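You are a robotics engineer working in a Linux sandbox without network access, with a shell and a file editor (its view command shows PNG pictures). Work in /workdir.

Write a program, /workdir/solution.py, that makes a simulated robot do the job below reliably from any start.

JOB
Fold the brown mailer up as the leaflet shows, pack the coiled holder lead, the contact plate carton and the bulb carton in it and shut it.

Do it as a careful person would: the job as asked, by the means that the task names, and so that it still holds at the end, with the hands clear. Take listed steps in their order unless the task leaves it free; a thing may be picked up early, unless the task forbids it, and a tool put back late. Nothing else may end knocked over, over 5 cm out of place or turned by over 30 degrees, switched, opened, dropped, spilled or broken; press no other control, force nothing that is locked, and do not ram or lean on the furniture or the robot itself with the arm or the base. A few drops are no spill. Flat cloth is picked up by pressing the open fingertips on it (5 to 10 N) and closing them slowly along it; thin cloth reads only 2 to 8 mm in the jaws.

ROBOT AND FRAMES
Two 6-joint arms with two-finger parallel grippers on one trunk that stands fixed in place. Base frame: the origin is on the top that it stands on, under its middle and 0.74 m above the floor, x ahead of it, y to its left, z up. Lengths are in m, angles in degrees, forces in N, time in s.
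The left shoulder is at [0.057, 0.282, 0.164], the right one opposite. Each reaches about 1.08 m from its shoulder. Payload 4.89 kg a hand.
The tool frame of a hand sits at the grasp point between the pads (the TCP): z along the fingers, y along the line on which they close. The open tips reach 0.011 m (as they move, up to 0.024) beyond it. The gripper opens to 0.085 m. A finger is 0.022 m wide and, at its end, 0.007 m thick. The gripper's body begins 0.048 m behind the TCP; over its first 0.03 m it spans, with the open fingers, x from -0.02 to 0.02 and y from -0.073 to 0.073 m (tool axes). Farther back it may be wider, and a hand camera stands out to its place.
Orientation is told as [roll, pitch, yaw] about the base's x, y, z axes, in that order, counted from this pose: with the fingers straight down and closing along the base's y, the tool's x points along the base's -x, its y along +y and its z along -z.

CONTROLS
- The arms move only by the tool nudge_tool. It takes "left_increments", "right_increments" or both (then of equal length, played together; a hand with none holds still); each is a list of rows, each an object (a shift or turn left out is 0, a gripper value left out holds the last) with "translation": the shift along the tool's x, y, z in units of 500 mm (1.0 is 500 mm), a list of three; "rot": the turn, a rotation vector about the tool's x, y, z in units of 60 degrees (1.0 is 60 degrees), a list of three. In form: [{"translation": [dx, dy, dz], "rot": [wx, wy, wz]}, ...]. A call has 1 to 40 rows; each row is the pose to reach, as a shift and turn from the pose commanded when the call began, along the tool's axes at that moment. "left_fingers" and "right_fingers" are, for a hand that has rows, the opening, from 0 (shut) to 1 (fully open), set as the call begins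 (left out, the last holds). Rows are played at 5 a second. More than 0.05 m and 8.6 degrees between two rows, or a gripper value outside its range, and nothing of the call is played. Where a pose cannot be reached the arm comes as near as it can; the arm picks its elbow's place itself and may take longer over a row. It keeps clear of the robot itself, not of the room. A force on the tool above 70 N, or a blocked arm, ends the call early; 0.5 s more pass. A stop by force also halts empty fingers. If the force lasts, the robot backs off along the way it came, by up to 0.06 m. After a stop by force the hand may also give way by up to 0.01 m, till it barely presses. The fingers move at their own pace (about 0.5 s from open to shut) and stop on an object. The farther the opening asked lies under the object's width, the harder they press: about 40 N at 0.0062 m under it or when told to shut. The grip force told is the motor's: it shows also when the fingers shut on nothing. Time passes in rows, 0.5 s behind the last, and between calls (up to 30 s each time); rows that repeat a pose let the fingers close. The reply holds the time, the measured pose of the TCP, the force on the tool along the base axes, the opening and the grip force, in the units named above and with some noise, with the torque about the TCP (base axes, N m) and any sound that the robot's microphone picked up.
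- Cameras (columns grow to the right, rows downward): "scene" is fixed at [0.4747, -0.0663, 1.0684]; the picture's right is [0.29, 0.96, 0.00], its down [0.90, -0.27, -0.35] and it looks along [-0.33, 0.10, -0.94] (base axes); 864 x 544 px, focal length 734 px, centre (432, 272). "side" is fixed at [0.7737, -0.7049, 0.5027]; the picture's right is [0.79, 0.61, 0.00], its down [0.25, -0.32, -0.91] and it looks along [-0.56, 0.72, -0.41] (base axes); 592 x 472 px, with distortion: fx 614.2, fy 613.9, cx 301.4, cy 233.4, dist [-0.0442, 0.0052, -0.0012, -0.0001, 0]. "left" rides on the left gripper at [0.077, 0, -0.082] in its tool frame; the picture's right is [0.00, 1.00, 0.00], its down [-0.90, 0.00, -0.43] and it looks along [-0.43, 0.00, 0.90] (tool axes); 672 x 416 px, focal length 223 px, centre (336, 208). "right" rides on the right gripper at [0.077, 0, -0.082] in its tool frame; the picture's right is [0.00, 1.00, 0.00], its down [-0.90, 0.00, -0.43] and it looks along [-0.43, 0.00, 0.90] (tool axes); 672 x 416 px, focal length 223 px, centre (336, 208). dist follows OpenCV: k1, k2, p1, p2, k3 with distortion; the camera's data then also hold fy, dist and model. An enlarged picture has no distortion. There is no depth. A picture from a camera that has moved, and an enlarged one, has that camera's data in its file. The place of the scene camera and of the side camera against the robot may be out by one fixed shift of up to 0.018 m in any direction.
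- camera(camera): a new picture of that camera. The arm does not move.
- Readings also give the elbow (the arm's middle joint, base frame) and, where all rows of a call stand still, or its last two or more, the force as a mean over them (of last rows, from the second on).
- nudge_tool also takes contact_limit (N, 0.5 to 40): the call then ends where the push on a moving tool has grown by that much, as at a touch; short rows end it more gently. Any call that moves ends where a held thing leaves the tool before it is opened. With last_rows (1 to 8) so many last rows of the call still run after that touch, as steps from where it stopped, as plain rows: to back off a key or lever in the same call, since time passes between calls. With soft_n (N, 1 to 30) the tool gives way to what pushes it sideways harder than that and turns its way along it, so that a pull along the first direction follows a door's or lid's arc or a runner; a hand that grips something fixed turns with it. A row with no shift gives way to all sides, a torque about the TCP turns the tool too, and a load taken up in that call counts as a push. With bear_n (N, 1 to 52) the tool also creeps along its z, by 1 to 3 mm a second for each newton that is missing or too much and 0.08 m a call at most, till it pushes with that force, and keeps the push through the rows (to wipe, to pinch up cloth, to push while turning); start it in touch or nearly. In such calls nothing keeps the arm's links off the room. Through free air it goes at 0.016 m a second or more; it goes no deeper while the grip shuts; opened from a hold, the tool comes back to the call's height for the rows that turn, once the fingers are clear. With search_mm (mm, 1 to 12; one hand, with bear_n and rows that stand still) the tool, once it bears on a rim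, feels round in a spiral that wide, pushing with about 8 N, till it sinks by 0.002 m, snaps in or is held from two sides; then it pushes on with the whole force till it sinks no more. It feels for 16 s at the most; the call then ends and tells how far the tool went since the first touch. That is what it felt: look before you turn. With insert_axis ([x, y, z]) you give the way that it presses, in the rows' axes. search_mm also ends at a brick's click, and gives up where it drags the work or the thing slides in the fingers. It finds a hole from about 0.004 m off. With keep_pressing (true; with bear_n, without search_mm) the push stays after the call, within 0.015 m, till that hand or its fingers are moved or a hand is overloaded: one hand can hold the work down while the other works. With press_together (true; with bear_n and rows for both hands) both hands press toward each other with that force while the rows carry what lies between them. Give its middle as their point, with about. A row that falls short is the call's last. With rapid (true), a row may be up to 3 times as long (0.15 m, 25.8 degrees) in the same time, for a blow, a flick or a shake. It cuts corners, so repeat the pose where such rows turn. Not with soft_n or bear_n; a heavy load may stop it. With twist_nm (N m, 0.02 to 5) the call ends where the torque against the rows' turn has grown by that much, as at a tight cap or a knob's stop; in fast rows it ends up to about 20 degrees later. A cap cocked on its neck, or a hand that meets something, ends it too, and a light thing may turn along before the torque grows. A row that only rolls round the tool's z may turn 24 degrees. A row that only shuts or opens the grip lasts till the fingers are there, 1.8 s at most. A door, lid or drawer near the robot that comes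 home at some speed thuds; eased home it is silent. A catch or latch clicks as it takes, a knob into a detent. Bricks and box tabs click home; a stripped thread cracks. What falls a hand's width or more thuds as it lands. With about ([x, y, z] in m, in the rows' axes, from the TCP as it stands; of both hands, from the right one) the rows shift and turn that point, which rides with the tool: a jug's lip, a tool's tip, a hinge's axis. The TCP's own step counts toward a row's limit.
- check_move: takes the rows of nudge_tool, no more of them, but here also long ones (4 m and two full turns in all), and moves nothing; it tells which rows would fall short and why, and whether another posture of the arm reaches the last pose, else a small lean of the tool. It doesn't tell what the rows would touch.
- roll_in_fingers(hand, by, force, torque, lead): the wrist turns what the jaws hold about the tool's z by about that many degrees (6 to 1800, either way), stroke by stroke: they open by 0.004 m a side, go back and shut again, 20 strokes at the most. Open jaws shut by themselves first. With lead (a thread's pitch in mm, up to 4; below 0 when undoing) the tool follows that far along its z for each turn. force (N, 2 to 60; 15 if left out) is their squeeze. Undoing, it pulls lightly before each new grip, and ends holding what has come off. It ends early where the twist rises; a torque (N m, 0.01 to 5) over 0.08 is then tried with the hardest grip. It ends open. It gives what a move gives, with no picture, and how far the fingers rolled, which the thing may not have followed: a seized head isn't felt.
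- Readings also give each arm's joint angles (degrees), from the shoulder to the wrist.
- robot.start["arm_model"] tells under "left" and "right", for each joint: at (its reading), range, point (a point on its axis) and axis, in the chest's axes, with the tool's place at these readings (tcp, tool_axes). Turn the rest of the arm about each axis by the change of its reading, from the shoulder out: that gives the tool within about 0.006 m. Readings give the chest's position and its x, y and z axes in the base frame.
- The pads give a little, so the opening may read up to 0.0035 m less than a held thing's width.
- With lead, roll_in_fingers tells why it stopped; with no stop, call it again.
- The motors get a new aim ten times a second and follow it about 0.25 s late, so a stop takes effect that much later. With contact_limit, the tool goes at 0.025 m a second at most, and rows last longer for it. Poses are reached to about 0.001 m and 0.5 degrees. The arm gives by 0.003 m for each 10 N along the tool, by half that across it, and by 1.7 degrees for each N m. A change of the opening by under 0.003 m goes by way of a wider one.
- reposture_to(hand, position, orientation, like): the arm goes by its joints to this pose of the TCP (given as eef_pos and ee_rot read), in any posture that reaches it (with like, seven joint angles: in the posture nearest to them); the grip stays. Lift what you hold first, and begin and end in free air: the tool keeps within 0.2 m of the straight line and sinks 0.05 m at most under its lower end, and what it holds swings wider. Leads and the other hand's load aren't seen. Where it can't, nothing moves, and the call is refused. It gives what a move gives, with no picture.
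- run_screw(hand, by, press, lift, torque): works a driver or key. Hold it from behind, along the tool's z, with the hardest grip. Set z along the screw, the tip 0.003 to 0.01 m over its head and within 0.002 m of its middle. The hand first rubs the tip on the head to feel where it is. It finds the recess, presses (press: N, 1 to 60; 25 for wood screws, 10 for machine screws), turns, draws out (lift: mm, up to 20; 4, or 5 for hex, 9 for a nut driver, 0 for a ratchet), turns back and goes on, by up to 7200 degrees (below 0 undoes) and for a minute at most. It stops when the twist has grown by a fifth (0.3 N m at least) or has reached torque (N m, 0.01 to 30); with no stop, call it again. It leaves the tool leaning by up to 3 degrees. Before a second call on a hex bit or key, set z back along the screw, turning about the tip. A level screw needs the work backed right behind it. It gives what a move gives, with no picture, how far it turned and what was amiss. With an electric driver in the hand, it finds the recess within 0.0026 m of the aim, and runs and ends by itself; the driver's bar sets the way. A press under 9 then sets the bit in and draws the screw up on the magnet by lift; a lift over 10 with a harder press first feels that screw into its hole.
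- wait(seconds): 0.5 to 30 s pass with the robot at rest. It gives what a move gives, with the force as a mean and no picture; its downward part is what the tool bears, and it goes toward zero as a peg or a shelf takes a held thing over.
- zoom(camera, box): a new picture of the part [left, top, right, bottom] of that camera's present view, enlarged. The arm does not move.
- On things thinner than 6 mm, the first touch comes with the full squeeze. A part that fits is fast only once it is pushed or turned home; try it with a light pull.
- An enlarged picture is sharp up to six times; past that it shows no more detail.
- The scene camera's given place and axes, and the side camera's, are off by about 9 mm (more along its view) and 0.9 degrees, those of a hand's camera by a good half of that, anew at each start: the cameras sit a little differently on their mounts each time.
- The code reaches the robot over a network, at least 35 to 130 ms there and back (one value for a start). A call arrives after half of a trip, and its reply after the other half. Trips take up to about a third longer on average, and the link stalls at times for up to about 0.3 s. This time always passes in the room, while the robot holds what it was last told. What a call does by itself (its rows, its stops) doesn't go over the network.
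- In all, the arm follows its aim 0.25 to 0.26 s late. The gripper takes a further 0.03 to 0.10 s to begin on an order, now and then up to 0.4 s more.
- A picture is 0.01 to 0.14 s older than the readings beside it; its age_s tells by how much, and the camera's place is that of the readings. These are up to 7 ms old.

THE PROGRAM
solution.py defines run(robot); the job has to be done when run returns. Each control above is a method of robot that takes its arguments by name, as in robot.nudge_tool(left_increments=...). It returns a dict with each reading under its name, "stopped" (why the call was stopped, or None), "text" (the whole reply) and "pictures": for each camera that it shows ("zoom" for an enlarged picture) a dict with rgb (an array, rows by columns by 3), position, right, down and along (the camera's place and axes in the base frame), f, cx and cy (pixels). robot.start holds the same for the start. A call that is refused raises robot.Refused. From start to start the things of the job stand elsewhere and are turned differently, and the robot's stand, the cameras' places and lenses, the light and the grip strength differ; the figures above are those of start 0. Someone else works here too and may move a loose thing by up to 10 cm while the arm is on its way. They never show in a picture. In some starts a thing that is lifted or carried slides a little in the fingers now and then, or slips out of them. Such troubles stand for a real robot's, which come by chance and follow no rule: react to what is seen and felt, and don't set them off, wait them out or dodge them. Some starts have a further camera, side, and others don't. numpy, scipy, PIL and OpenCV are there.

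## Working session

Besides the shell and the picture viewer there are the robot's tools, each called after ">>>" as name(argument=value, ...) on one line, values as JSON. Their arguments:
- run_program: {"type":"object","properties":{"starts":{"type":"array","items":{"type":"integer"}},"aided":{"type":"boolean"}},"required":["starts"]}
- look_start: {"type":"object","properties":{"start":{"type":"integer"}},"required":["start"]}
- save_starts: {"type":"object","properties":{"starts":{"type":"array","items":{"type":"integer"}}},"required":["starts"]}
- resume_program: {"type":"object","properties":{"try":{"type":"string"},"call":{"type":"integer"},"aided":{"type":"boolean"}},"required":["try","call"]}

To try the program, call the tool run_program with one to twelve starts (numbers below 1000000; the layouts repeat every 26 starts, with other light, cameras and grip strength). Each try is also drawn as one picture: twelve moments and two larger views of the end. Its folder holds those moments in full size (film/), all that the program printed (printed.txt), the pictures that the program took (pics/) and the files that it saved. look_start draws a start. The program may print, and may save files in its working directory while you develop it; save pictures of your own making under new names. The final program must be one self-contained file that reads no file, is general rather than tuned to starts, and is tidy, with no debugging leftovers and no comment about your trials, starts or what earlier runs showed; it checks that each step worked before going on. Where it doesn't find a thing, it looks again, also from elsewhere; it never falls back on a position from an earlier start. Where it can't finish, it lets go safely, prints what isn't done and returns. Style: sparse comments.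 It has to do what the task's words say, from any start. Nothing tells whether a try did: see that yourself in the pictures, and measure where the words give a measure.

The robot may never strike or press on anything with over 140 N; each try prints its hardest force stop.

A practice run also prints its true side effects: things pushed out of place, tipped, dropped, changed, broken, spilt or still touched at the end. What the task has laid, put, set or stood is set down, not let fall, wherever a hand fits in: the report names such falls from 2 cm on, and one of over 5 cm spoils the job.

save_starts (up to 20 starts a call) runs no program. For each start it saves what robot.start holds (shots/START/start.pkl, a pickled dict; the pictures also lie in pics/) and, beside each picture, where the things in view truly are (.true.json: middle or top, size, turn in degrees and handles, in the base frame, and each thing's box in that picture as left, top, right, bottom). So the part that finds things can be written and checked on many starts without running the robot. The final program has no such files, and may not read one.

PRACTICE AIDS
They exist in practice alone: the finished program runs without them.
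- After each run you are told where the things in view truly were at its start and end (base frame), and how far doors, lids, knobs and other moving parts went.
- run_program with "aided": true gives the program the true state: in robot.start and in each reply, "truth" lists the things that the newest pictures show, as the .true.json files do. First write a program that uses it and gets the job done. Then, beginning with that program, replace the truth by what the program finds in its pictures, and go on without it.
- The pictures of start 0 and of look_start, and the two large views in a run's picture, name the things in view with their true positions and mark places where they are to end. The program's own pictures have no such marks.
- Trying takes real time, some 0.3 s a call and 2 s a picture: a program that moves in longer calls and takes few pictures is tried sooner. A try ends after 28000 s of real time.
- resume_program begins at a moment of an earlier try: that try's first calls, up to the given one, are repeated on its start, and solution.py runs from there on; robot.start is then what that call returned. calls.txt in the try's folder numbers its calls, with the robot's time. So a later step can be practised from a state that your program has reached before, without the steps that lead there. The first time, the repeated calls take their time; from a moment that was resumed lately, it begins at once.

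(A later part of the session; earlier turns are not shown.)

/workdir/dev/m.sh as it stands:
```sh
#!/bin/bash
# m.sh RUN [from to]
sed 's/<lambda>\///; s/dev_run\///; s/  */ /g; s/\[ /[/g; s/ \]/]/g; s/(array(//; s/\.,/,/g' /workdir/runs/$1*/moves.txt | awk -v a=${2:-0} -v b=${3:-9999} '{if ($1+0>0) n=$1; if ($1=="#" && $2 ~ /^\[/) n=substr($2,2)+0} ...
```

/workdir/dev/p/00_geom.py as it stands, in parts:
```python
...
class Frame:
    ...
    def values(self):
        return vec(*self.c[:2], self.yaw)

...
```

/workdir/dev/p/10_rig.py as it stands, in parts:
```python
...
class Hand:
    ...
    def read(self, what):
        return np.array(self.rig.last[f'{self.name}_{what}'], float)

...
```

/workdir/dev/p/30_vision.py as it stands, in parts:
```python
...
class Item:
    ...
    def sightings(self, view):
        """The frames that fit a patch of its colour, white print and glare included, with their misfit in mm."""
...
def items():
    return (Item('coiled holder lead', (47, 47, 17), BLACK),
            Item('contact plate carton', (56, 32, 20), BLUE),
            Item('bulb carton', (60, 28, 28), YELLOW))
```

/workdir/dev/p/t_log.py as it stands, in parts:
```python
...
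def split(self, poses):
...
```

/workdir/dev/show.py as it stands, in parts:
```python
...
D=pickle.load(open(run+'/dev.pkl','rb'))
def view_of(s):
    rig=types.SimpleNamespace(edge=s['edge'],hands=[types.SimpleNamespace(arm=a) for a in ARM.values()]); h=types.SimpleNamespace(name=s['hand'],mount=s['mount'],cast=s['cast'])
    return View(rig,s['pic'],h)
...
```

>>> run_program(starts=[16,18,22,24,25,33], aided=true)

```text
start 16: the program ran to its end; ended at 798 s after 439 calls; force stops 0; side effects: none; picture: runs/074_start16/film.png
truly, at the start (base frame, m): brown mailer middle [0.157, -0.097, 0.002], turned 67.0 degrees; coiled holder lead middle [0.29, -0.326, 0.009], turned -149.0 degrees; brown mailer inside top [0.154, -0.095, 0.003], turned 67.0 degrees; contact plate carton middle [0.094, 0.285, 0.01], turned -87.0 degrees; bulb carton middle [0.112, 0.203, 0.014], turned -55.0 degrees
truly, at the end (base frame, m): brown mailer middle [0.269, 0.001, 0.002], turned 91.0 degrees; brown mailer left wall top middle [0.27, -0.08, 0.057], turned to 90.0 degrees (shut 90.0, open 0.0); brown mailer right wall top middle [0.268, 0.081, 0.056], turned to 91.2 degrees (shut 90.0, open 0.0); brown mailer left outer wall middle [0.27, -0.083, 0.029], turned to 89.5 degrees (shut 90.0, open 0.0); brown mailer right outer wall middle [0.268, 0.084, 0.029], turned to 89.5 degrees (shut 90.0, open 0.0); brown mailer left inner wall middle [0.27, -0.076, 0.03], turned to 89.3 degrees (shut 90.0, open 0.0); brown mailer right inner wall middle [0.268, 0.077, 0.03], turned to 88.0 degrees (shut 90.0, open 0.0); brown mailer left lid wing middle [0.264, -0.07, 0.035], turned to 94.6 degrees (shut 90.0, open 0.0); brown mailer right lid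 wing middle [0.263, 0.071, 0.035], turned to 94.6 degrees (shut 90.0, open 0.0); brown mailer front wall middle [0.321, 0.001, 0.029], turned to 89.2 degrees (shut 90.0, open 0.0); brown mailer tuck flap middle [0.315, 0.001, 0.029], turned to 83.1 degrees (shut 90.0, open 0.0); brown mailer lid middle [0.264, 0.001, 0.054], turned to 95.8 degrees (shut 90.0, open 0.0); brown mailer back wall middle [0.216, 0.0, 0.029], turned to 86.5 degrees (shut 90.0, open 0.0); red banded flat plug middle [0.285, -0.645, 0.008], turned 90.0 degrees
truly, parts that move: brown mailer left front ear turns from 90 (shut) to 0 (open) degrees: -0 at the start, -14 to 171.4 on the way, 89.4 at the end; brown mailer front wall turns from 90 (shut) to 0 (open) degrees: 0 at the start, 0 to 143.2 on the way, 89.2 at the end; brown mailer right front ear turns from 90 (shut) to 0 (open) degrees: -0 at the start, -14 to 172 on the way, 89.4 at the end; brown mailer left outer wall turns from 90 (shut) to 0 (open) degrees: -0 at the start, -1.6 to 90.9 on the way, 89.5 at the end; brown mailer left wall top turns from 90 (shut) to 0 (open) degrees: -0 at the start, -0.7 to 93.8 on the way, 90 at the end; brown mailer left inner wall turns from 90 (shut) to 0 (open) degrees: -0 at the start, -0.2 to 109.2 on the way, 89.3 at the end; brown mailer right outer wall turns from 90 (shut) to 0 (open) degrees: -0 at the start, -0 to 90.7 on the way, 89.5 at the end; brown mailer left back ear turns from 90 (shut) to 0 (open) degrees: 0 at the start, -6.5 to 161.6 on the way, 89.4 at the end
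DONE 435

start 18: the program ran to its end; ended at 744 s after 424 calls; force stops 0; side effects: none; picture: runs/074_start18/film.png
truly, at the start (base frame, m): brown mailer middle [0.15, 0.033, 0.002], turned 121.0 degrees; coiled holder lead middle [0.054, -0.284, 0.009], turned -71.0 degrees; brown mailer inside top [0.147, 0.031, 0.003], turned 121.0 degrees; contact plate carton middle [0.028, 0.292, 0.01], turned -122.0 degrees; bulb carton middle [0.224, 0.384, 0.014], turned -107.0 degrees; brown mailer left front ear middle [0.269, -0.016, 0.002], turned to -0.0 degrees (shut 90.0, open 0.0); brown mailer front wall middle [0.218, 0.073, 0.002], turned to 0.0 degrees (shut 90.0, open 0.0); brown mailer left outer wall middle [0.206, -0.063, 0.002], turned to -0.0 degrees (shut 90.0, open 0.0); brown mailer left wall top middle [0.222, -0.089, 0.002], turned to -0.0 degrees (shut 90.0, open 0.0); brown mailer left inner wall middle [0.237, -0.115, 0.002], turned to -0.0 degrees (shut 90.0, open 0.0); brown mailer right front ear middle [0.165, 0.16, 0.002], turned to -0.0 degrees (shut 90.0, open 0.0); brown mailer left back ear middle [0.135, -0.095, 0.002], turned to 0.0 degrees (shut 90.0, open 0.0); brown mailer right outer wall middle [0.094, 0.128, 0.002], turned to -0.0 degrees (shut 90.0, open 0.0)
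truly, at the end (base frame, m): brown mailer middle [0.222, -0.002, 0.002], turned 91.0 degrees; brown mailer left front ear middle [0.254, -0.082, 0.029], turned to 89.4 degrees (shut 90.0, open 0.0); brown mailer left wall top middle [0.222, -0.082, 0.057], turned to 90.8 degrees (shut 90.0, open 0.0); brown mailer right front ear middle [0.252, 0.079, 0.029], turned to 89.4 degrees (shut 90.0, open 0.0); brown mailer right wall top middle [0.221, 0.078, 0.056], turned to 92.5 degrees (shut 90.0, open 0.0); brown mailer left outer wall middle [0.223, -0.085, 0.029], turned to 89.4 degrees (shut 90.0, open 0.0); brown mailer right outer wall middle [0.221, 0.082, 0.029], turned to 89.5 degrees (shut 90.0, open 0.0); brown mailer left inner wall middle [0.222, -0.078, 0.03], turned to 88.5 degrees (shut 90.0, open 0.0); brown mailer left lid wing middle [0.218, -0.073, 0.035], turned to 93.3 degrees (shut 90.0, open 0.0); brown mailer right inner wall middle [0.221, 0.075, 0.03], turned to 86.7 degrees (shut 90.0, open 0.0); brown mailer right lid wing middle [0.216, 0.069, 0.035], turned to 92.7 degrees (shut 90.0, open 0.0); brown mailer front wall middle [0.275, -0.001, 0.029], turned to 85.3 degrees (shut 90.0, open 0.0); brown mailer tuck flap middle [0.268, -0.001, 0.03], turned to 83.8 degrees (shut 90.0, open 0.0); brown mailer lid middle [0.217, -0.002, 0.055], turned to 94.9 degrees (shut 90.0, open 0.0); brown mailer back wall middle [0.168, -0.002, 0.029], turned to 86.5 degrees (shut 90.0, open 0.0); red banded flat plug middle [0.235, -0.595, 0.008], turned 90.0 degrees
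truly, parts that move: brown mailer left front ear turns from 90 (shut) to 0 (open) degrees: -0 at the start, -14.6 to 171.1 on the way, 89.4 at the end; brown mailer front wall turns from 90 (shut) to 0 (open) degrees: 0 at the start, 0 to 143.5 on the way, 85.3 at the end; brown mailer left outer wall turns from 90 (shut) to 0 (open) degrees: -0 at the start, -2.4 to 91 on the way, 89.4 at the end; brown mailer left wall top turns from 90 (shut) to 0 (open) degrees: -0 at the start, -1.5 to 93.6 on the way, 90.8 at the end; brown mailer left inner wall turns from 90 (shut) to 0 (open) degrees: -0 at the start, -0.9 to 109.8 on the way, 88.5 at the end; brown mailer right front ear turns from 90 (shut) to 0 (open) degrees: -0 at the start, -14.6 to 172 on the way, 89.4 at the end; brown mailer left back ear turns from 90 (shut) to 0 (open) degrees: 0 at the start, -8.4 to 163.2 on the way, 89.4 at the end; brown mailer right outer wall turns from 90 (shut) to 0 (open) degrees: -0 at the start, -0 to 90.8 on the way, 89.5 at the end
DONE 420

start 22: the program ran to its end; ended at 769 s after 423 calls; force stops 0; side effects: none; picture: runs/074_start22/film.png
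truly, at the start (base frame, m): brown mailer middle [0.201, -0.084, 0.002], turned 101.0 degrees; coiled holder lead middle [0.125, -0.301, 0.009], turned 155.0 degrees; brown mailer inside top [0.197, -0.085, 0.003], turned 101.0 degrees; contact plate carton middle [0.227, 0.169, 0.01], turned -138.0 degrees; bulb carton middle [0.234, 0.3, 0.014], turned 88.0 degrees; brown mailer left front ear middle [0.296, -0.17, 0.002], turned to -0.0 degrees (shut 90.0, open 0.0); brown mailer right front ear middle [0.258, 0.031, 0.002], turned to -0.0 degrees (shut 90.0, open 0.0)
truly, at the end (base frame, m): brown mailer middle [0.273, 0.001, 0.002], turned 91.0 degrees; brown mailer right wall top middle [0.272, 0.082, 0.057], turned to 90.7 degrees (shut 90.0, open 0.0); brown mailer left wall top middle [0.273, -0.079, 0.057], turned to 89.6 degrees (shut 90.0, open 0.0); brown mailer right outer wall middle [0.272, 0.085, 0.029], turned to 89.5 degrees (shut 90.0, open 0.0); brown mailer left outer wall middle [0.273, -0.082, 0.029], turned to 89.5 degrees (shut 90.0, open 0.0); brown mailer right inner wall middle [0.272, 0.078, 0.03], turned to 88.5 degrees (shut 90.0, open 0.0); brown mailer left inner wall middle [0.273, -0.075, 0.03], turned to 89.7 degrees (shut 90.0, open 0.0); brown mailer right lid wing middle [0.266, 0.072, 0.034], turned to 93.3 degrees (shut 90.0, open 0.0); brown mailer left lid wing middle [0.267, -0.07, 0.034], turned to 93.3 degrees (shut 90.0, open 0.0); brown mailer front wall middle [0.324, 0.002, 0.029], turned to 89.3 degrees (shut 90.0, open 0.0); brown mailer tuck flap middle [0.319, 0.002, 0.028], turned to 81.7 degrees (shut 90.0, open 0.0); brown mailer lid middle [0.267, 0.001, 0.054], turned to 97.1 degrees (shut 90.0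, open 0.0); brown mailer back wall middle [0.219, 0.001, 0.029], turned to 85.5 degrees (shut 90.0, open 0.0); red banded flat plug middle [0.285, -0.645, 0.008], turned 90.0 degrees
truly, parts that move: brown mailer left front ear turns from 90 (shut) to 0 (open) degrees: -0 at the start, -14.8 to 171.7 on the way, 89.4 at the end; brown mailer right front ear turns from 90 (shut) to 0 (open) degrees: -0 at the start, -14.8 to 167 on the way, 89.4 at the end; brown mailer left inner wall turns from 90 (shut) to 0 (open) degrees: -0 at the start, -0.4 to 109.7 on the way, 89.7 at the end; brown mailer left wall top turns from 90 (shut) to 0 (open) degrees: -0 at the start, -0.9 to 93.2 on the way, 89.6 at the end; brown mailer left outer wall turns from 90 (shut) to 0 (open) degrees: -0 at the start, -2.2 to 90.9 on the way, 89.5 at the end; brown mailer front wall turns from 90 (shut) to 0 (open) degrees: 0 at the start, 0 to 143.5 on the way, 89.3 at the end; brown mailer left back ear turns from 90 (shut) to 0 (open) degrees: 0 at the start, -6.4 to 162.1 on the way, 89.4 at the end; brown mailer back wall turns from 90 (shut) to 0 (open) degrees: -0 at the start, -0 to 139.5 on the way, 85.5 at the end
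DONE 419

start 24: the program ran to its end; ended at 720 s after 409 calls; force stops 0; side effects: none; picture: runs/074_start24/film.png
truly, at the start (base frame, m): brown mailer middle [0.264, 0.007, 0.002], turned 84.0 degrees; coiled holder lead middle [0.217, -0.301, 0.009], turned -18.0 degrees; brown mailer inside top [0.26, 0.007, 0.003], turned 84.0 degrees; contact plate carton middle [0.139, 0.259, 0.01], turned 116.0 degrees; bulb carton middle [0.217, 0.304, 0.014], turned 92.0 degrees; brown mailer left front ear middle [0.33, -0.103, 0.002], turned to -0.0 degrees (shut 90.0, open 0.0); brown mailer front wall middle [0.342, -0.002, 0.002], turned to 0.0 degrees (shut 90.0, open 0.0); brown mailer right inner wall middle [0.283, 0.178, 0.002], turned to -0.0 degrees (shut 90.0, open 0.0); brown mailer left outer wall middle [0.252, -0.103, 0.002], turned to -0.0 degrees (shut 90.0, open 0.0); brown mailer left wall top middle [0.249, -0.134, 0.002], turned to -0.0 degrees (shut 90.0, open 0.0); brown mailer left inner wall middle [0.246, -0.164, 0.002], turned to -0.0 degrees (shut 90.0, open 0.0); brown mailer right front ear middle [0.353, 0.1, 0.002], turned to -0.0 degrees (shut 90.0, open 0.0); brown mailer right wall top middle [0.28, 0.148, 0.002], turned to -0.0 degrees (shut 90.0, open 0.0); brown mailer right outer wall middle [0.276, 0.117, 0.002], turned to -0.0 degrees (shut 90.0, open 0.0); brown mailer left back ear middle [0.176, -0.086, 0.002], turned to 0.0 degrees (shut 90.0, open 0.0)
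truly, at the end (base frame, m): brown mailer middle [0.268, 0.001, 0.002], turned 90.0 degrees; brown mailer right wall top middle [0.268, 0.081, 0.056], turned to 92.7 degrees (shut 90.0, open 0.0); brown mailer left wall top middle [0.269, -0.079, 0.057], turned to 90.3 degrees (shut 90.0, open 0.0); brown mailer right front ear middle [0.297, 0.081, 0.028], turned to 89.4 degrees (shut 90.0, open 0.0); brown mailer right outer wall middle [0.268, 0.084, 0.029], turned to 89.5 degrees (shut 90.0, open 0.0); brown mailer left outer wall middle [0.269, -0.083, 0.029], turned to 89.5 degrees (shut 90.0, open 0.0); brown mailer right inner wall middle [0.268, 0.077, 0.03], turned to 86.5 degrees (shut 90.0, open 0.0); brown mailer left inner wall middle [0.269, -0.076, 0.03], turned to 88.9 degrees (shut 90.0, open 0.0); brown mailer right lid wing middle [0.263, 0.072, 0.035], turned to 93.6 degrees (shut 90.0, open 0.0); brown mailer left lid wing middle [0.263, -0.07, 0.035], turned to 94.3 degrees (shut 90.0, open 0.0); brown mailer front wall middle [0.32, 0.001, 0.029], turned to 89.8 degrees (shut 90.0, open 0.0); brown mailer tuck flap middle [0.315, 0.001, 0.028], turned to 83.1 degrees (shut 90.0, open 0.0); brown mailer lid middle [0.263, 0.001, 0.054], turned to 95.9 degrees (shut 90.0, open 0.0); brown mailer back wall middle [0.215, 0.001, 0.029], turned to 86.5 degrees (shut 90.0, open 0.0); red banded flat plug middle [0.285, -0.645, 0.008], turned 90.0 degrees
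truly, parts that move: brown mailer left front ear turns from 90 (shut) to 0 (open) degrees: -0 at the start, -14.1 to 172 on the way, 89.4 at the end; brown mailer front wall turns from 90 (shut) to 0 (open) degrees: 0 at the start, 0 to 143.2 on the way, 89.8 at the end; brown mailer right inner wall turns from 90 (shut) to 0 (open) degrees: -0 at the start, -0 to 100.3 on the way, 86.5 at the end; brown mailer left outer wall turns from 90 (shut) to 0 (open) degrees: -0 at the start, -2.1 to 91 on the way, 89.5 at the end; brown mailer left wall top turns from 90 (shut) to 0 (open) degrees: -0 at the start, -1.1 to 92.8 on the way, 90.3 at the end; brown mailer left inner wall turns from 90 (shut) to 0 (open) degrees: -0 at the start, -0.5 to 109.6 on the way, 88.9 at the end; brown mailer right front ear turns from 90 (shut) to 0 (open) degrees: -0 at the start, -14.1 to 169.2 on the way, 89.4 at the end; brown mailer right wall top turns from 90 (shut) to 0 (open) degrees: -0 at the start, -0 to 98.5 on the way, 92.7 at the end
DONE 405

start 25: the program ran to its end; ended at 707 s after 404 calls; force stops 0; side effects: none; picture: runs/074_start25/film.png
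truly, at the start (base frame, m): brown mailer middle [0.216, 0.016, 0.002], turned 118.0 degrees; coiled holder lead middle [0.135, -0.259, 0.009], turned -11.0 degrees; brown mailer inside top [0.212, 0.014, 0.003], turned 118.0 degrees; contact plate carton middle [0.197, 0.331, 0.01], turned -115.0 degrees; bulb carton middle [0.11, 0.294, 0.014], turned -45.0 degrees; brown mailer left front ear middle [0.332, -0.038, 0.002], turned to -0.0 degrees (shut 90.0, open 0.0); brown mailer front wall middle [0.285, 0.053, 0.002], turned to 0.0 degrees (shut 90.0, open 0.0); brown mailer left inner wall middle [0.296, -0.136, 0.002], turned to -0.0 degrees (shut 90.0, open 0.0); brown mailer left wall top middle [0.282, -0.109, 0.002], turned to -0.0 degrees (shut 90.0, open 0.0); brown mailer left outer wall middle [0.268, -0.082, 0.002], turned to -0.0 degrees (shut 90.0, open 0.0); brown mailer right front ear middle [0.236, 0.143, 0.002], turned to -0.0 degrees (shut 90.0, open 0.0); brown mailer right inner wall middle [0.135, 0.168, 0.002], turned to -0.0 degrees (shut 90.0, open 0.0); brown mailer right wall top middle [0.149, 0.141, 0.002], turned to -0.0 degrees (shut 90.0, open 0.0); brown mailer right outer wall middle [0.164, 0.114, 0.002], turned to -0.0 degrees (shut 90.0, open 0.0); brown mailer left back ear middle [0.195, -0.111, 0.002], turned to 0.0 degrees (shut 90.0, open 0.0)
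truly, at the end (base frame, m): brown mailer right wall top middle [0.269, 0.084, 0.056], turned to 92.8 degrees (shut 90.0, open 0.0); brown mailer left wall top middle [0.269, -0.077, 0.057], turned to 88.6 degrees (shut 90.0, open 0.0); brown mailer right outer wall middle [0.269, 0.087, 0.029], turned to 89.5 degrees (shut 90.0, open 0.0); brown mailer right inner wall middle [0.269, 0.08, 0.03], turned to 86.4 degrees (shut 90.0, open 0.0); brown mailer left outer wall middle [0.269, -0.08, 0.029], turned to 89.5 degrees (shut 90.0, open 0.0); brown mailer right lid wing middle [0.265, 0.074, 0.034], turned to 94.1 degrees (shut 90.0, open 0.0); brown mailer left inner wall middle [0.269, -0.073, 0.03], turned to 90.6 degrees (shut 90.0, open 0.0); brown mailer left lid wing middle [0.265, -0.067, 0.034], turned to 94.0 degrees (shut 90.0, open 0.0); brown mailer front wall middle [0.321, 0.003, 0.029], turned to 89.6 degrees (shut 90.0, open 0.0); brown mailer tuck flap middle [0.316, 0.003, 0.028], turned to 84.5 degrees (shut 90.0, open 0.0); brown mailer lid middle [0.265, 0.004, 0.054], turned to 94.6 degrees (shut 90.0, open 0.0); brown mailer back wall middle [0.216, 0.004, 0.029], turned to 88.0 degrees (shut 90.0, open 0.0)
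truly, parts that move: brown mailer left front ear turns from 90 (shut) to 0 (open) degrees: -0 at the start, -14.9 to 170.8 on the way, 89.4 at the end; brown mailer front wall turns from 90 (shut) to 0 (open) degrees: 0 at the start, 0 to 143.6 on the way, 89.6 at the end; brown mailer left inner wall turns from 90 (shut) to 0 (open) degrees: -0 at the start, -0 to 115.9 on the way, 90.6 at the end; brown mailer left wall top turns from 90 (shut) to 0 (open) degrees: -0 at the start, -0.1 to 92.4 on the way, 88.6 at the end; brown mailer left outer wall turns from 90 (shut) to 0 (open) degrees: -0 at the start, -2.4 to 91 on the way, 89.5 at the end; brown mailer right front ear turns from 90 (shut) to 0 (open) degrees: -0 at the start, -14.9 to 172 on the way, 89.4 at the end; brown mailer right inner wall turns from 90 (shut) to 0 (open) degrees: -0 at the start, -0 to 101.3 on the way, 86.4 at the end; brown mailer right wall top turns from 90 (shut) to 0 (open) degrees: -0 at the start, -0 to 98.6 on the way, 92.8 at the end
DONE 400

start 33: the program ran to its end; ended at 742 s after 416 calls; force stops 0; side effects: none; picture: runs/074_start33/film.png
truly, at the start (base frame, m): brown mailer middle [0.157, 0.05, 0.002], turned 123.0 degrees; coiled holder lead middle [0.204, -0.221, 0.009], turned 160.0 degrees; brown mailer inside top [0.154, 0.048, 0.003], turned 123.0 degrees; contact plate carton middle [0.258, 0.231, 0.01], turned -82.0 degrees; bulb carton middle [0.103, 0.306, 0.014], turned -99.0 degrees
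truly, at the end (base frame, m): brown mailer middle [0.273, 0.005, 0.002], turned 90.0 degrees; brown mailer right wall top middle [0.273, 0.085, 0.057], turned to 90.8 degrees (shut 90.0, open 0.0); brown mailer left wall top middle [0.273, -0.075, 0.057], turned to 86.7 degrees (shut 90.0, open 0.0); brown mailer right outer wall middle [0.273, 0.088, 0.029], turned to 89.5 degrees (shut 90.0, open 0.0); brown mailer right inner wall middle [0.273, 0.081, 0.03], turned to 88.5 degrees (shut 90.0, open 0.0); brown mailer right lid wing middle [0.271, 0.075, 0.035], turned to 94.5 degrees (shut 90.0, open 0.0); brown mailer left outer wall middle [0.273, -0.079, 0.029], turned to 89.5 degrees (shut 90.0, open 0.0); brown mailer left inner wall middle [0.273, -0.072, 0.03], turned to 92.6 degrees (shut 90.0, open 0.0); brown mailer left lid wing middle [0.271, -0.066, 0.035], turned to 94.5 degrees (shut 90.0, open 0.0); brown mailer front wall middle [0.325, 0.005, 0.029], turned to 89.9 degrees (shut 90.0, open 0.0); brown mailer tuck flap middle [0.321, 0.005, 0.029], turned to 86.9 degrees (shut 90.0, open 0.0); brown mailer lid middle [0.271, 0.005, 0.055], turned to 92.5 degrees (shut 90.0, open 0.0); brown mailer back wall middle [0.221, 0.005, 0.029], turned to 89.5 degrees (shut 90.0, open 0.0); red banded flat plug middle [0.285, -0.595, 0.008], turned 90.0 degrees; red lamp lead middle [0.135, -0.595, 0.004]; blue banded flat plug middle [0.285, -0.67, 0.008], turned 90.0 degrees
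truly, parts that move: brown mailer left inner wall turns from 90 (shut) to 0 (open) degrees: -0 at the start, -1 to 125.6 on the way, 92.6 at the end; brown mailer left wall top turns from 90 (shut) to 0 (open) degrees: -0 at the start, -1.6 to 90.5 on the way, 86.7 at the end; brown mailer left outer wall turns from 90 (shut) to 0 (open) degrees: -0 at the start, -2.5 to 91 on the way, 89.5 at the end; brown mailer left back ear turns from 90 (shut) to 0 (open) degrees: 0 at the start, -7.6 to 161.2 on the way, 89.4 at the end; brown mailer left front ear turns from 90 (shut) to 0 (open) degrees: -0 at the start, -14.5 to 169.3 on the way, 89.4 at the end; brown mailer left lid wing turns from 90 (shut) to 0 (open) degrees: 0 at the start, -6.5 to 169 on the way, 94.5 at the end; brown mailer back wall turns from 90 (shut) to 0 (open) degrees: -0 at the start, -0 to 140.6 on the way, 89.5 at the end; brown mailer front wall turns from 90 (shut) to 0 (open) degrees: 0 at the start, 0 to 143.4 on the way, 89.9 at the end
DONE 412
```

```bash
cd /workdir; for r in runs/074*; do echo $r; grep -E "TROUBLE|WALL" $r/log.txt | cut -c1-150; grep -A12 "== 13" $r/log.txt | grep spot | sed 's/  */ /g' | cut -c1-150; done; W=160 dev/m.sh 074_start22 395 420
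```

```text
runs/074_start16
 [382] spot coile l1 [257.3 -36.3 0. ] local [-10.6 -35.3] true (array([257., -38., 12.]), -162.0)
 [383] spot conta l1 [260.2 48.8 4.6] local [-7.4 49.7] true (array([260., 46., 13.]), 5.0)
 [384] spot bulb l1 [263.8 7.5 1.3] local [-3.9 8.4] true (array([264., 5., 17.]), 1.0)
 [404] spot conta l1 [262.6 35.2 -3. ] local [-5.5 35.4] true (array([261., 36., 13.]), 5.0)
runs/074_start18
   [1] WALL elbow 416 fore 502 look_round/rest/glide
   [34] WALL elbow 382 fore 504 park/set_down/leave
   [36] WALL elbow 416 fore 500 park/rest/glide
 [387] spot coile l1 [209. -40.5 0. ] local [-11.4 -37. ] true (array([210., -41., 12.]), -131.0)
 [388] spot conta l1 [211.3 41.9 0.5] local [-8.4 45.4] true (array([212., 41., 13.]), 1.0)
 [389] spot bulb l1 [215.9 -1. 178. ] local [-4.2 2.5] true (array([216., -3., 17.]), 0.0)
runs/074_start22
 [357] spot coile l1 [257.9 -35.8 0. ] local [-13.2 -35.2] true (array([257., -36., 12.]), 110.0)
 [358] spot conta l1 [261.3 47.9 186.3] local [-9.6 48.5] true (array([261., 47., 13.]), 6.0)
 [359] spot bulb l1 [266.3 3.3 182.3] local [-4.7 3.9] true (array([267., 6., 17.]), 180.0)
 [379] spot conta l1 None true (array([262., 42., 13.]), 6.0)
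 [388] spot conta l4 [260.3 40.9 183.2] local [-10.6 41.1] true (array([262., 42., 13.]), 6.0)
runs/074_start24
 [371] spot coile l1 [254.7 -34.3 0. ] local [-12.1 -35.9] true (array([255., -35., 12.]), -32.0)
 [372] spot conta l1 [257.7 46.5 5.3] local [-9.1 44.8] true (array([258., 48., 13.]), -173.0)
 [373] spot bulb l1 [ 262.2 9.5 -181.2] local [-4.5 7.8] true (array([263., 6., 17.]), 1.0)
runs/074_start25
 [367] spot coile l1 [258.8 -33.8 0. ] local [-11.8 -35. ] true (array([258., -34., 12.]), -42.0)
 [368] spot conta l1 [261.5 45.3 4.7] local [-8.8 44. ] true (array([261., 47., 13.]), -175.0)
 [369] spot bulb l1 [266.4 8.8 -1.5] local [-4. 7.5] true (array([265., 6., 17.]), 0.0)
runs/074_start33
   [1] WALL elbow 416 fore 547 look_round/rest/glide
 [378] spot coile l1 [262. -31. 0.] local [ -9.8 -33.8] true (array([261., -33., 12.]), 142.0)
 [379] spot conta l1 [264.4 49.8 2.2] local [-7.5 47. ] true (array([264., 47., 13.]), 4.0)
 [380] spot bulb l1 [268.8 14.1 181.9] local [-3.1 11.3] true (array([268., 7., 17.]), 0.0)
395 steady/press r [7.4 -87.5 55.9] F[-2.9 -0.8 14.4] o61.6 g4
396 steady/press r [7.8 -87.8 55.7] F[-4.4 -0.1 17.9] o62.4 g6
397 bend_tuck/fly l [-73.1 9.7 227.4] F[0.6 0.4 -0.2] o45.2 g0 r [7.9 -87.9 55.8] F[-3.6 -0.1 18.2] o62.4 g6
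398 shut/bend_tuck l [-72.8 9.6 175.9] F[-0.7 -0.5 0.5] o45.2 g0 r [7.9 -87.9 55.8] F[-2.7 -0.3 18.8] o62.4 g6
399 bend_tuck/pinch l [-72.3 9.4 171.6] F[2.1 -2. 0.1] o3.2 g24 r [8. -87.9 55.7] F[-3.3 -0.4 18.2] o61.9 g6
400 shut/bend_tuck l [-57.6 10. 165.6] F[0.3 -1.3 0.8] o2.7 g24 r [8.2 -87.9 55.7] F[-1.8 0.5 16.7] o61.9 g5
401 shut/bend_tuck l [-57.9 10.5 166.6] F[-0.2 -0. -0.1] o29.9 g0 r [8.2 -88. 55.7] F[-2.9 -0.1 17.8] o61.9 g5
402 shut/bend_tuck l [-13. 12.4 240.5] F[1.5 1. 0.5] o29.9 g0 r [8.2 -88. 55.7] F[-2.7 -0. 17.5] o61.9 g5
403 lower_lid/fly l [-45.8 8.4 195.3] F[-0.6 -0.3 0.2] o80.1 g0 r [8.2 -88. 55.7] F[-1.6 0.4 18.1] o61.9 g5
404 shut/lower_lid l [60.4 10.1 116.7] F[-0.4 -0.2 1.5] o80.2 g1 r [8.2 -88. 55.6] F[-2.7 -0. 17.1] o61.9 g4
405 shut/lower_lid l [52.9 11.2 112.6] F[0.4 0.5 1.4] o65.7 g1 r [8.3 -88. 55.6] F[-2.4 -0.4 17.3] o61.9 g5
406 shut/lower_lid l [46.6 9. 111.6] F[0.1 0.1 1.7] o50.8 g1 r [8.3 -88. 55.6] F[-3.1 0.9 17.9] o61.9 g5
407 shut/lower_lid l [38. 9.9 110.4] F[-0.1 0.3 2.] o32.8 g0 r [8.4 -88. 55.6] F[-1.6 0.4 16.9] o61.9 g5
408 shut/lower_lid l [19. 9.1 92.8] F[3.7 -1.2 2.2] o33.6 g2 r [8.4 -88.1 55.6] F[-1.6 -0.7 17.5] o61.9 g5
409 shut/lower_lid l [26.3 9. 72.1] F[2.5 0. 2.3] o33.3 g2 r [8.3 -88.1 55.5] F[-3.3 -0.2 16.] o61.9 g5
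410 shut/lower_lid l [34.3 9.7 80.] F[-0.4 -1.1 1.4] o42.5 g1 r [8.4 -88.1 55.5] F[-2.1 -1.4 16.9] o61.9 g5
411 shut/lower_lid l [37.4 9.8 57.6] F[0.7 0.1 2.5] o42.5 g0 r [8.4 -88.1 55.5] F[-1.4 -0.5 17.3] o61.9 g5
412 shut/lower_lid r [8.5 -88.1 55.5] F[-2.1 -0.6 16.9] o61.9 g5
413 shut/lower_lid l [36.3 11. 129.9] F[-0.8 0.3 0.7] o42.5 g0 r [8.5 -88.1 55.5] F[-1.6 -0.7 17.3] o61.9 g5
414 shut/rest l [77.7 265.3 151.4] F[0.3 0.3 0.2] o85.3 g0 r [8.5 -88.1 55.5] F[-1.3 -0.6 16.7] o61.9 g5
# [415] STOP stopped in row 2 (right hand): the held thing left the tool; the commanded pose is now the
415 shut/release r [8.8 -95.5 73.5] F[-0.5 -0.1 0.3] o60.0 g0
416 shut/release r [4.3 -108.5 118.3] F[-0.3 -0.2 -0.1] o60.0 g0
417 release/rest r [79.5 -266. 150.6] F[0.2 -0.1 -0.2] o85.1 g0
# [419] fit r2 [272.5 0.6 0.6] d [1.5 0.8 0.8] agree 0.98 [0.1 0.1 0.1] front=88 back=86 lid=90 wing+=93 wing-=93 fe-=90 be-=90 fe+=90 be+=90 tuck=85
# true [0.273, 0.001, 0.002] 1.0 rt=91 lt=90 rfe=89 lfe=89 ro=90 lo=90 ri=88 li=90 rw=93 lw=93 rbe=89
# [419] out ['lid'] card/table [0. 105.]
# [419] out ['lid'] card/table [0. 32.]
# [419] out ['tuck'] card/table [0. 30.]
# [419] out ['tuck'] card/table [0. 16.]
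#END B=86 F=89 lfe=89 li=90 lw=93 lo=90 lt=90 lid=97 rbe=89 rfe=89 ri=88 rw=93 ro=90 rt=91 tuck flap=82
```

View /workdir/runs/074_start22/film.png

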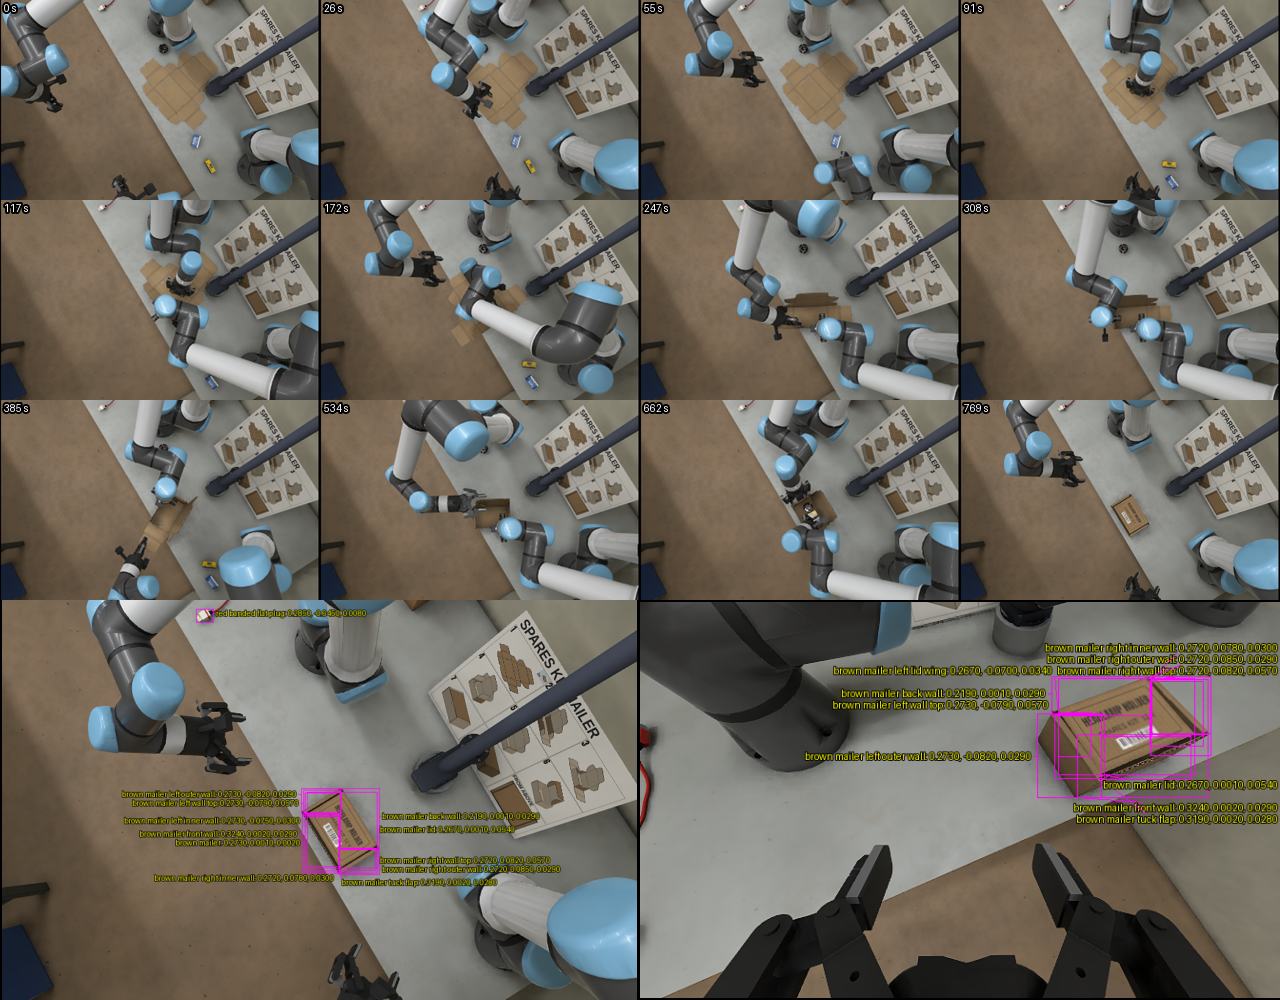

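```bash
cd /workdir; for r in runs/074*; do echo $r; awk '/== 11/,/== 13/' $r/log.txt | grep "spot conta" | grep local | sed 's/  */ /g' | cut -c1-150; done; W=150 dev/m.sh 074_start22 338 382 | grep -v "^# true\|fit"; cat dev/show.py | head -40
```

```text
runs/074_start16
 [357] spot conta l1 [260.9 44.2 0.2] local [-6.9 45.2] true (array([261., 42., 13.]), 0.0)
runs/074_start18
 [362] spot conta l1 [210.4 40.6 0.5] local [-9.3 44.1] true (array([212., 40., 13.]), 0.0)
runs/074_start22
 [332] spot conta l1 [261.3 43.8 180.6] local [-9.5 43.7] true (array([261., 42., 13.]), -1.0)
runs/074_start24
 [346] spot conta l1 [257. 42.7 -0.7] local [-9.7 41. ] true (array([258., 43., 13.]), 180.0)
runs/074_start25
 [342] spot conta l1 [260.9 43.3 -0. ] local [-9.4 42.1] true (array([261., 44., 13.]), -179.0)
runs/074_start33
 [353] spot conta l1 [264.7 45.5 -0.4] local [-7.1 42.7] true (array([264., 44., 13.]), 0.0)
338 put_in/take l [-32.4 283.7 24.3] F[0.8 -0. -0.2] o52.2 g0
339 put_in/take l [-31.4 284.2 21.8] F[0.2 0.1 0.6] o27.5 g14
340 put_in/take l [-16.8 273.7 64.] F[-0.3 0.8 -0.2] o27.5 g14
341 pack/put_in l [23.8 200. 62.9] F[0.2 0.4 -0.4] o27.5 g14
344 pack/put_in l [15.7 3.8 84.5] F[-0. 0.6 0.6] o27.5 g14
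345 pack/put_in l [3.1 3.6 41.6] F[-0.1 0.7 0.1] o27.5 g15
346 put_in/lower l [3.7 5.6 24.8] F[0.1 -0.9 0.2] o27.5 g15
347 put_in/leave l [4.2 5.6 25.4] F[-0.3 -0. 0.1] o34.7 g0
348 put_in/leave l [46.3 5.5 100.] F[-0.5 0.4 -0.2] o34.7 g0
349 put_in/look_in l [41.5 -0. 109.6] F[0.1 -0.3 -0.6] o60.0 g0
# [352] spot bulb l1 [266.6 3.4 182.9] local [-4.3 4.] true [267, 6, 17.]), 180.0)
353 look_in/rest l [78.6 263.5 151.] F[0.8 0.6 -0.5] o85.0 g0
#== 13 make room for the wings at call 353
354 clear_sides/look_in l [40.6 1.1 109.9] F[0.7 0.2 -0.2] o60.1 g0
# [357] spot coile l1 [257.9 -35.8 0.] local [-13.2 -35.2] true [257, -36, 12.]), 110.0)
# [358] spot conta l1 [261.3 47.9 186.3] local [-9.6 48.5] true [261, 47, 13.]), 6.0)
# [359] spot bulb l1 [266.3 3.3 182.3] local [-4.7 3.9] true [267, 6, 17.]), 180.0)
360 look_in/rest l [77.9 267.2 147.3] F[0.6 -0.1 -0.5] o85.0 g0
361 approach/fly r [4.5 -88.4 101.4] F[-0.1 -0.1 0.2] o59.9 g0
364 adjust/steady r [4.5 -87.1 62.1] F[-0.1 0.3 -0.2] o59.9 g0
365 steady/press r [6.2 -89.1 56.2] F[-0.2 -0. 1.4] o59.9 g0
366 steady/press r [5.8 -87.6 55.8] F[0.5 -0.2 13.8] o61.5 g4
367 steady/press r [6.2 -88.1 55.8] F[-0.9 -0.6 15.8] o62.0 g4
368 adjust/drag l [23.4 47.8 137.] F[0.6 -0.1 0.2] o0.0 g23 r [6.3 -88.1 55.7] F[0.7 -0.3 15.4] o61.4 g5
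369 adjust/drag l [-10. 50. 65.] F[0.6 -1.1 0.2] o0.0 g24 r [6.1 -88.2 55.7] F[-0.1 -0.5 16.2] o61.4 g4
370 adjust/drag l [-10. 49. 27.5] F[0.2 -0.3 1.7] o0.0 g19 r [6.6 -88.1 56.2] F[0.7 0. 3.6] o59.8 g0
371 drag/press l [-9.5 48.7 27.] F[0.7 -0.6 5.2] o0.0 g19 r [6.6 -88.1 56.1] F[0.6 -0.8 3.3] o59.8 g0
372 adjust/drag l [-9.4 37.9 27.2] F[-0.1 4. 7.8] o0.0 g19 r [6.6 -88.1 56.1] F[0.8 -1.1 3.2] o59.8 g0
373 adjust/drag l [36.5 37.4 124.5] F[-0.5 0.2 -0.3] o0.0 g23 r [6.6 -88.1 56.2] F[0.3 0.5 4.9] o59.8 g0
374 adjust/release r [6. -110.1 122.] F[-0. 0.2 -0.6] o59.8 g0
375 release/rest r [79.2 -264.7 149.7] F[-0.5 0.6 -0.2] o84.5 g0
376 adjust/look_in l [41.4 0.1 111.4] F[-0.2 -0.3 -0.3] o59.8 g0
# [379] spot conta l1 None true [262, 42, 13.]), 6.0)
380 look_round/rest l [78.4 265.9 149.4] F[0.5 0.8 0.] o85.2 g0
382 look_round/fly l [30.6 40.4 244.9] F[-0.3 0. 0.6] o85.2 g0
"""show.py RUN n1,n2,.. [cols width] : overlays of the logged model state (before the fit; F=1: refit on the shots together)"""
exec(open('/workdir/dev/off.py').read())
run=sorted(glob.glob('/workdir/runs/*'),key=os.path.getmtime)[-1] if sys.argv[1]=='-' else sorted(glob.glob('/workdir/runs/%s*'%sys.argv[1]))[0]
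D=pickle.load(open(run+'/dev.pkl','rb'))
def view_of(s):
    rig=types.SimpleNamespace(edge=s['edge'],hands=[types.SimpleNamespace(arm=a) for a in ARM.values()]); h=types.SimpleNamespace(name=s['hand'],mount=s['mount'],cast=s['cast'])
    return View(rig,s['pic'],h)
if __name__=='__main__':
    want=[int(a) for a in sys.argv[2].split(',')] if sys.argv[2]!='all' else [s['n'] for s in D['shots'] if s['box'] is not None]
    cols,w=(int(sys.argv[3]),int(sys.argv[4])) if len(sys.argv)>3 else (2,800)
    ims=[]
    for s in D['shots']:
        if s['n'] in want:
            v=view_of(s); f,a,ag=Frame(*s['box']),s['angles'],0
            if os.environ.get('F'): f,a,ag,db=fit_mailer([v],f,a)
            im=cv2.resize(draw(v,s['pic'],f,a),(w,w*416//672),interpolation=cv2.INTER_AREA); cv2.putText(im,f"{s['n']} {s['hand']} {ag:.2f}",(5,18),0,.6,(0,255,255),2); ims.append(im)
    while len(ims)%cols: ims.append(ims[0]*0)
    cv2.imwrite('/tmp/a.png',np.vstack([np.hstack(ims[r:r+cols]) for r in range(0,len(ims),cols)]))
```

```bash
cd /workdir; cat > /tmp/v.py <<'E'
import sys
sys.argv=['x','074_start22']
src=open('/workdir/dev/show.py').read().split("if __name__")[0]
exec(src)
ims=[]
for s in D['shots']:
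    if s['n'] in (358,379):
        v=view_of(s); rgb=s['pic']['rgb'][:,:,::-1]
        c=v.colours; m=np.zeros_like(rgb); m[c==1]=(90,90,90); m[c==2]=(255,0,0); m[c==3]=(0,255,255); m[v.white]=(255,255,255)
        for a in (rgb,m): ims.append(cv2.resize(a[150:290,250:420],None,fx=3,fy=3,interpolation=cv2.INTER_NEAREST))
        print(s['n'],[(i.name[:5],[(round(a,1),f.values().round(1)) for a,f in i.sightings(v)]) for i in items()])
cv2.imwrite('/tmp/a.png',np.vstack([np.hstack(ims[:2]),np.hstack(ims[2:])]))
E
python3 /tmp/v.py
```

```text
358 [('coile', [(1.2, array([257.9, -35.8,  -4.7]))]), ('conta', [(1.5, array([261.3,  47.9,   6.3]))]), ('bulb ', [(1.7, array([266.2,   2.3,   5.2]))])]
379 [('coile', [(1.2, array([257.6, -35.2,   9.3]))]), ('conta', []), ('bulb ', [(1.3, array([265.9,   1.8,   5.1]))])]
```

View /tmp/a.png

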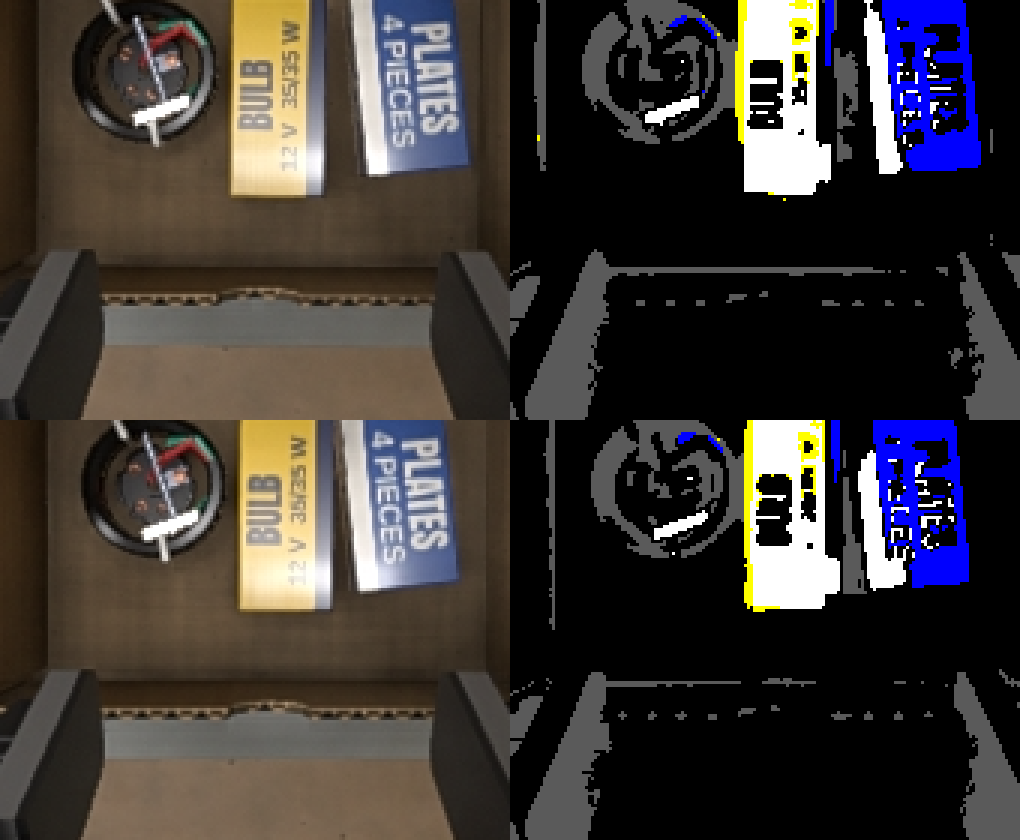

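```bash
cd /workdir; cat dev/items_eval.py; cat dev/off.py | head -20; python3 dev/items_eval.py 072 074 2>&1 | tail -25
```

```text
"""items_eval.py RUN.. : item detection on all logged shots against truth"""
exec(open('/workdir/dev/off.py').read())
tot={}
for r in sys.argv[1:]:
  for run in sorted(glob.glob(f'/workdir/runs/{r}*')):
    if not os.path.exists(run+'/dev.pkl'): continue
    for s in pickle.load(open(run+'/dev.pkl','rb'))['shots']:
        if s['cast'] is None: continue
        v=View(types.SimpleNamespace(edge=s['edge'],hands=[types.SimpleNamespace(arm=a) for a in ARM.values()]),s['pic'],types.SimpleNamespace(name=s['hand'],mount=s['mount'],cast=s['cast']))
        for it in items():
            t=s['truth'].get(it.name); f=it.sightings(v)
            if not t:
                if f: print(run[-11:],s['n'],it.name[:5],'FALSE',[(round(m,1),g.values()) for m,g in f])
                continue
            c=vec(*t['centre'])*1000; good=[(m,g) for m,g in f if norm((g.c-c)[:2])<12]; px=v.project(c)
            if len(good)<len(f): print(run[-11:],s['n'],it.name[:5],'EXTRA',[(round(m,1),g.values()) for m,g in f],c)
            if good:
                m,g=good[0]; tot.setdefault(it.name,[]).append((norm((g.c-c)[:2]),0 if it.round else abs((g.yaw-t['yaw']+90)%180-90),m))
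            elif 60<px[0]<610 and 40<px[1]<250 and norm(c-v.place)<330: print(run[-11:],s['n'],it.name[:5],'MISS',px.round(),round(norm(c-v.place)))
for k,a in tot.items(): print(k,len(a),np.median(a,0),np.max(a,0))
"""offline helpers: exec the program parts"""
import pickle,glob,json,time,sys,types,os
for f in sorted(glob.glob('/workdir/dev/p/[0-9]*.py')): exec(compile(open(f).read(),f,'exec'))
np.set_printoptions(suppress=True,precision=2,linewidth=170)
def truth(n):
    T={}
    for f in glob.glob(f'/workdir/shots/{n%26}/pics/*.true.json'):
        for t in json.load(open(f))['things']: T[t['name']]=t
    return T
def true_frame(T):
    known={'brown mailer':(0,0),'brown mailer front wall':(51.3,0),'brown mailer back wall':(-51.3,0),'brown mailer left outer wall':(0,-82.9),'brown mailer right outer wall':(0,82.9)}
    for side,s in (('left',-1),('right',1)):
        if abs(T.get(f'brown mailer {side} outer wall',{}).get('now',9))<2:
            known[f'brown mailer {side} wall top']=(0,s*138.1); known[f'brown mailer {side} inner wall']=(0,s*145.3)
    A=np.array([complex(*v) for k,v in known.items() if k in T]); B=np.array([complex(*T[k].get('pivot',T[k]['centre'])[:2]) for k in known if k in T])*1000
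    r=np.sum((B-B.mean())*np.conj(A-A.mean())); r/=abs(r); c=B.mean()-r*A.mean()
    return Frame(c.real,c.imag,math.degrees(np.angle(r)))
def fake():
    rig=types.SimpleNamespace(edge=280)
    H={n:types.SimpleNamespace(name=n,mount=np.zeros(6),cast=None) for n in SIDE}
074_start24 292 coile EXTRA [(4.8, array([ 266.66, -285.83,   -9.  ]))] [ 283. -199.   49.]
074_start24 336 conta MISS [338. 249.] 129
074_start24 337 coile EXTRA [(5.7, array([252.56, 306.58,   3.89]))] [255. -35.  12.]
074_start24 356 conta MISS [132. 198.] 239
074_start24 356 bulb  MISS [338. 226.] 137
074_start24 377 coile MISS [353. 209.] 222
074_start25 14 conta EXTRA [(2.8, array([199.4 , 316.95,  65.98]))] [197. 331.  10.]
074_start25 326 bulb  MISS [420. 243.] 216
074_start25 352 conta MISS [140. 203.] 240
074_start25 352 bulb  MISS [335. 234.] 138
074_start25 353 bulb  EXTRA [(4.3, array([264.73, 284.34, -13.36]))] [283. 202.  54.]
074_start25 373 coile MISS [348. 210.] 223
074_start33 14 conta EXTRA [(2.9, array([254.47, 214.72, 100.38]))] [258. 231.  10.]
074_start33 14 bulb  EXTRA [(2.3, array([102.36, 291.08,  84.63]))] [103. 306.  14.]
074_start33 344 conta EXTRA [(4.6, array([240.1 , 300.28, 117.68]))] [285. 203.  49.]
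074_start33 363 conta MISS [141. 205.] 240
074_start33 363 bulb  MISS [336. 239.] 137
074_start33 364 coile EXTRA [(4.8, array([275.39, 328.92, -32.65]))] [261. -33.  12.]
074_start33 364 bulb  EXTRA [(4.2, array([270.98, 290.96, 165.56]))] [290. 205.  54.]
074_start33 384 coile MISS [349. 211.] 227
074_start33 384 conta EXTRA [(6.0, array([261.57,  69.85, 141.76]))] [264.  47.  13.]
074_start33 411 coile EXTRA [(5.7, array([-100.2 ,   66.88, -105.99]))] [261. -31.  12.]
bulb carton 489 [2.39 2.06 2.4 ] [11.9  28.73  5.91]
contact plate carton 424 [1.66 0.83 1.47] [11.83 57.07  5.91]
coiled holder lead 334 [1.3  0.   1.45] [10.93  0.    5.97]
```

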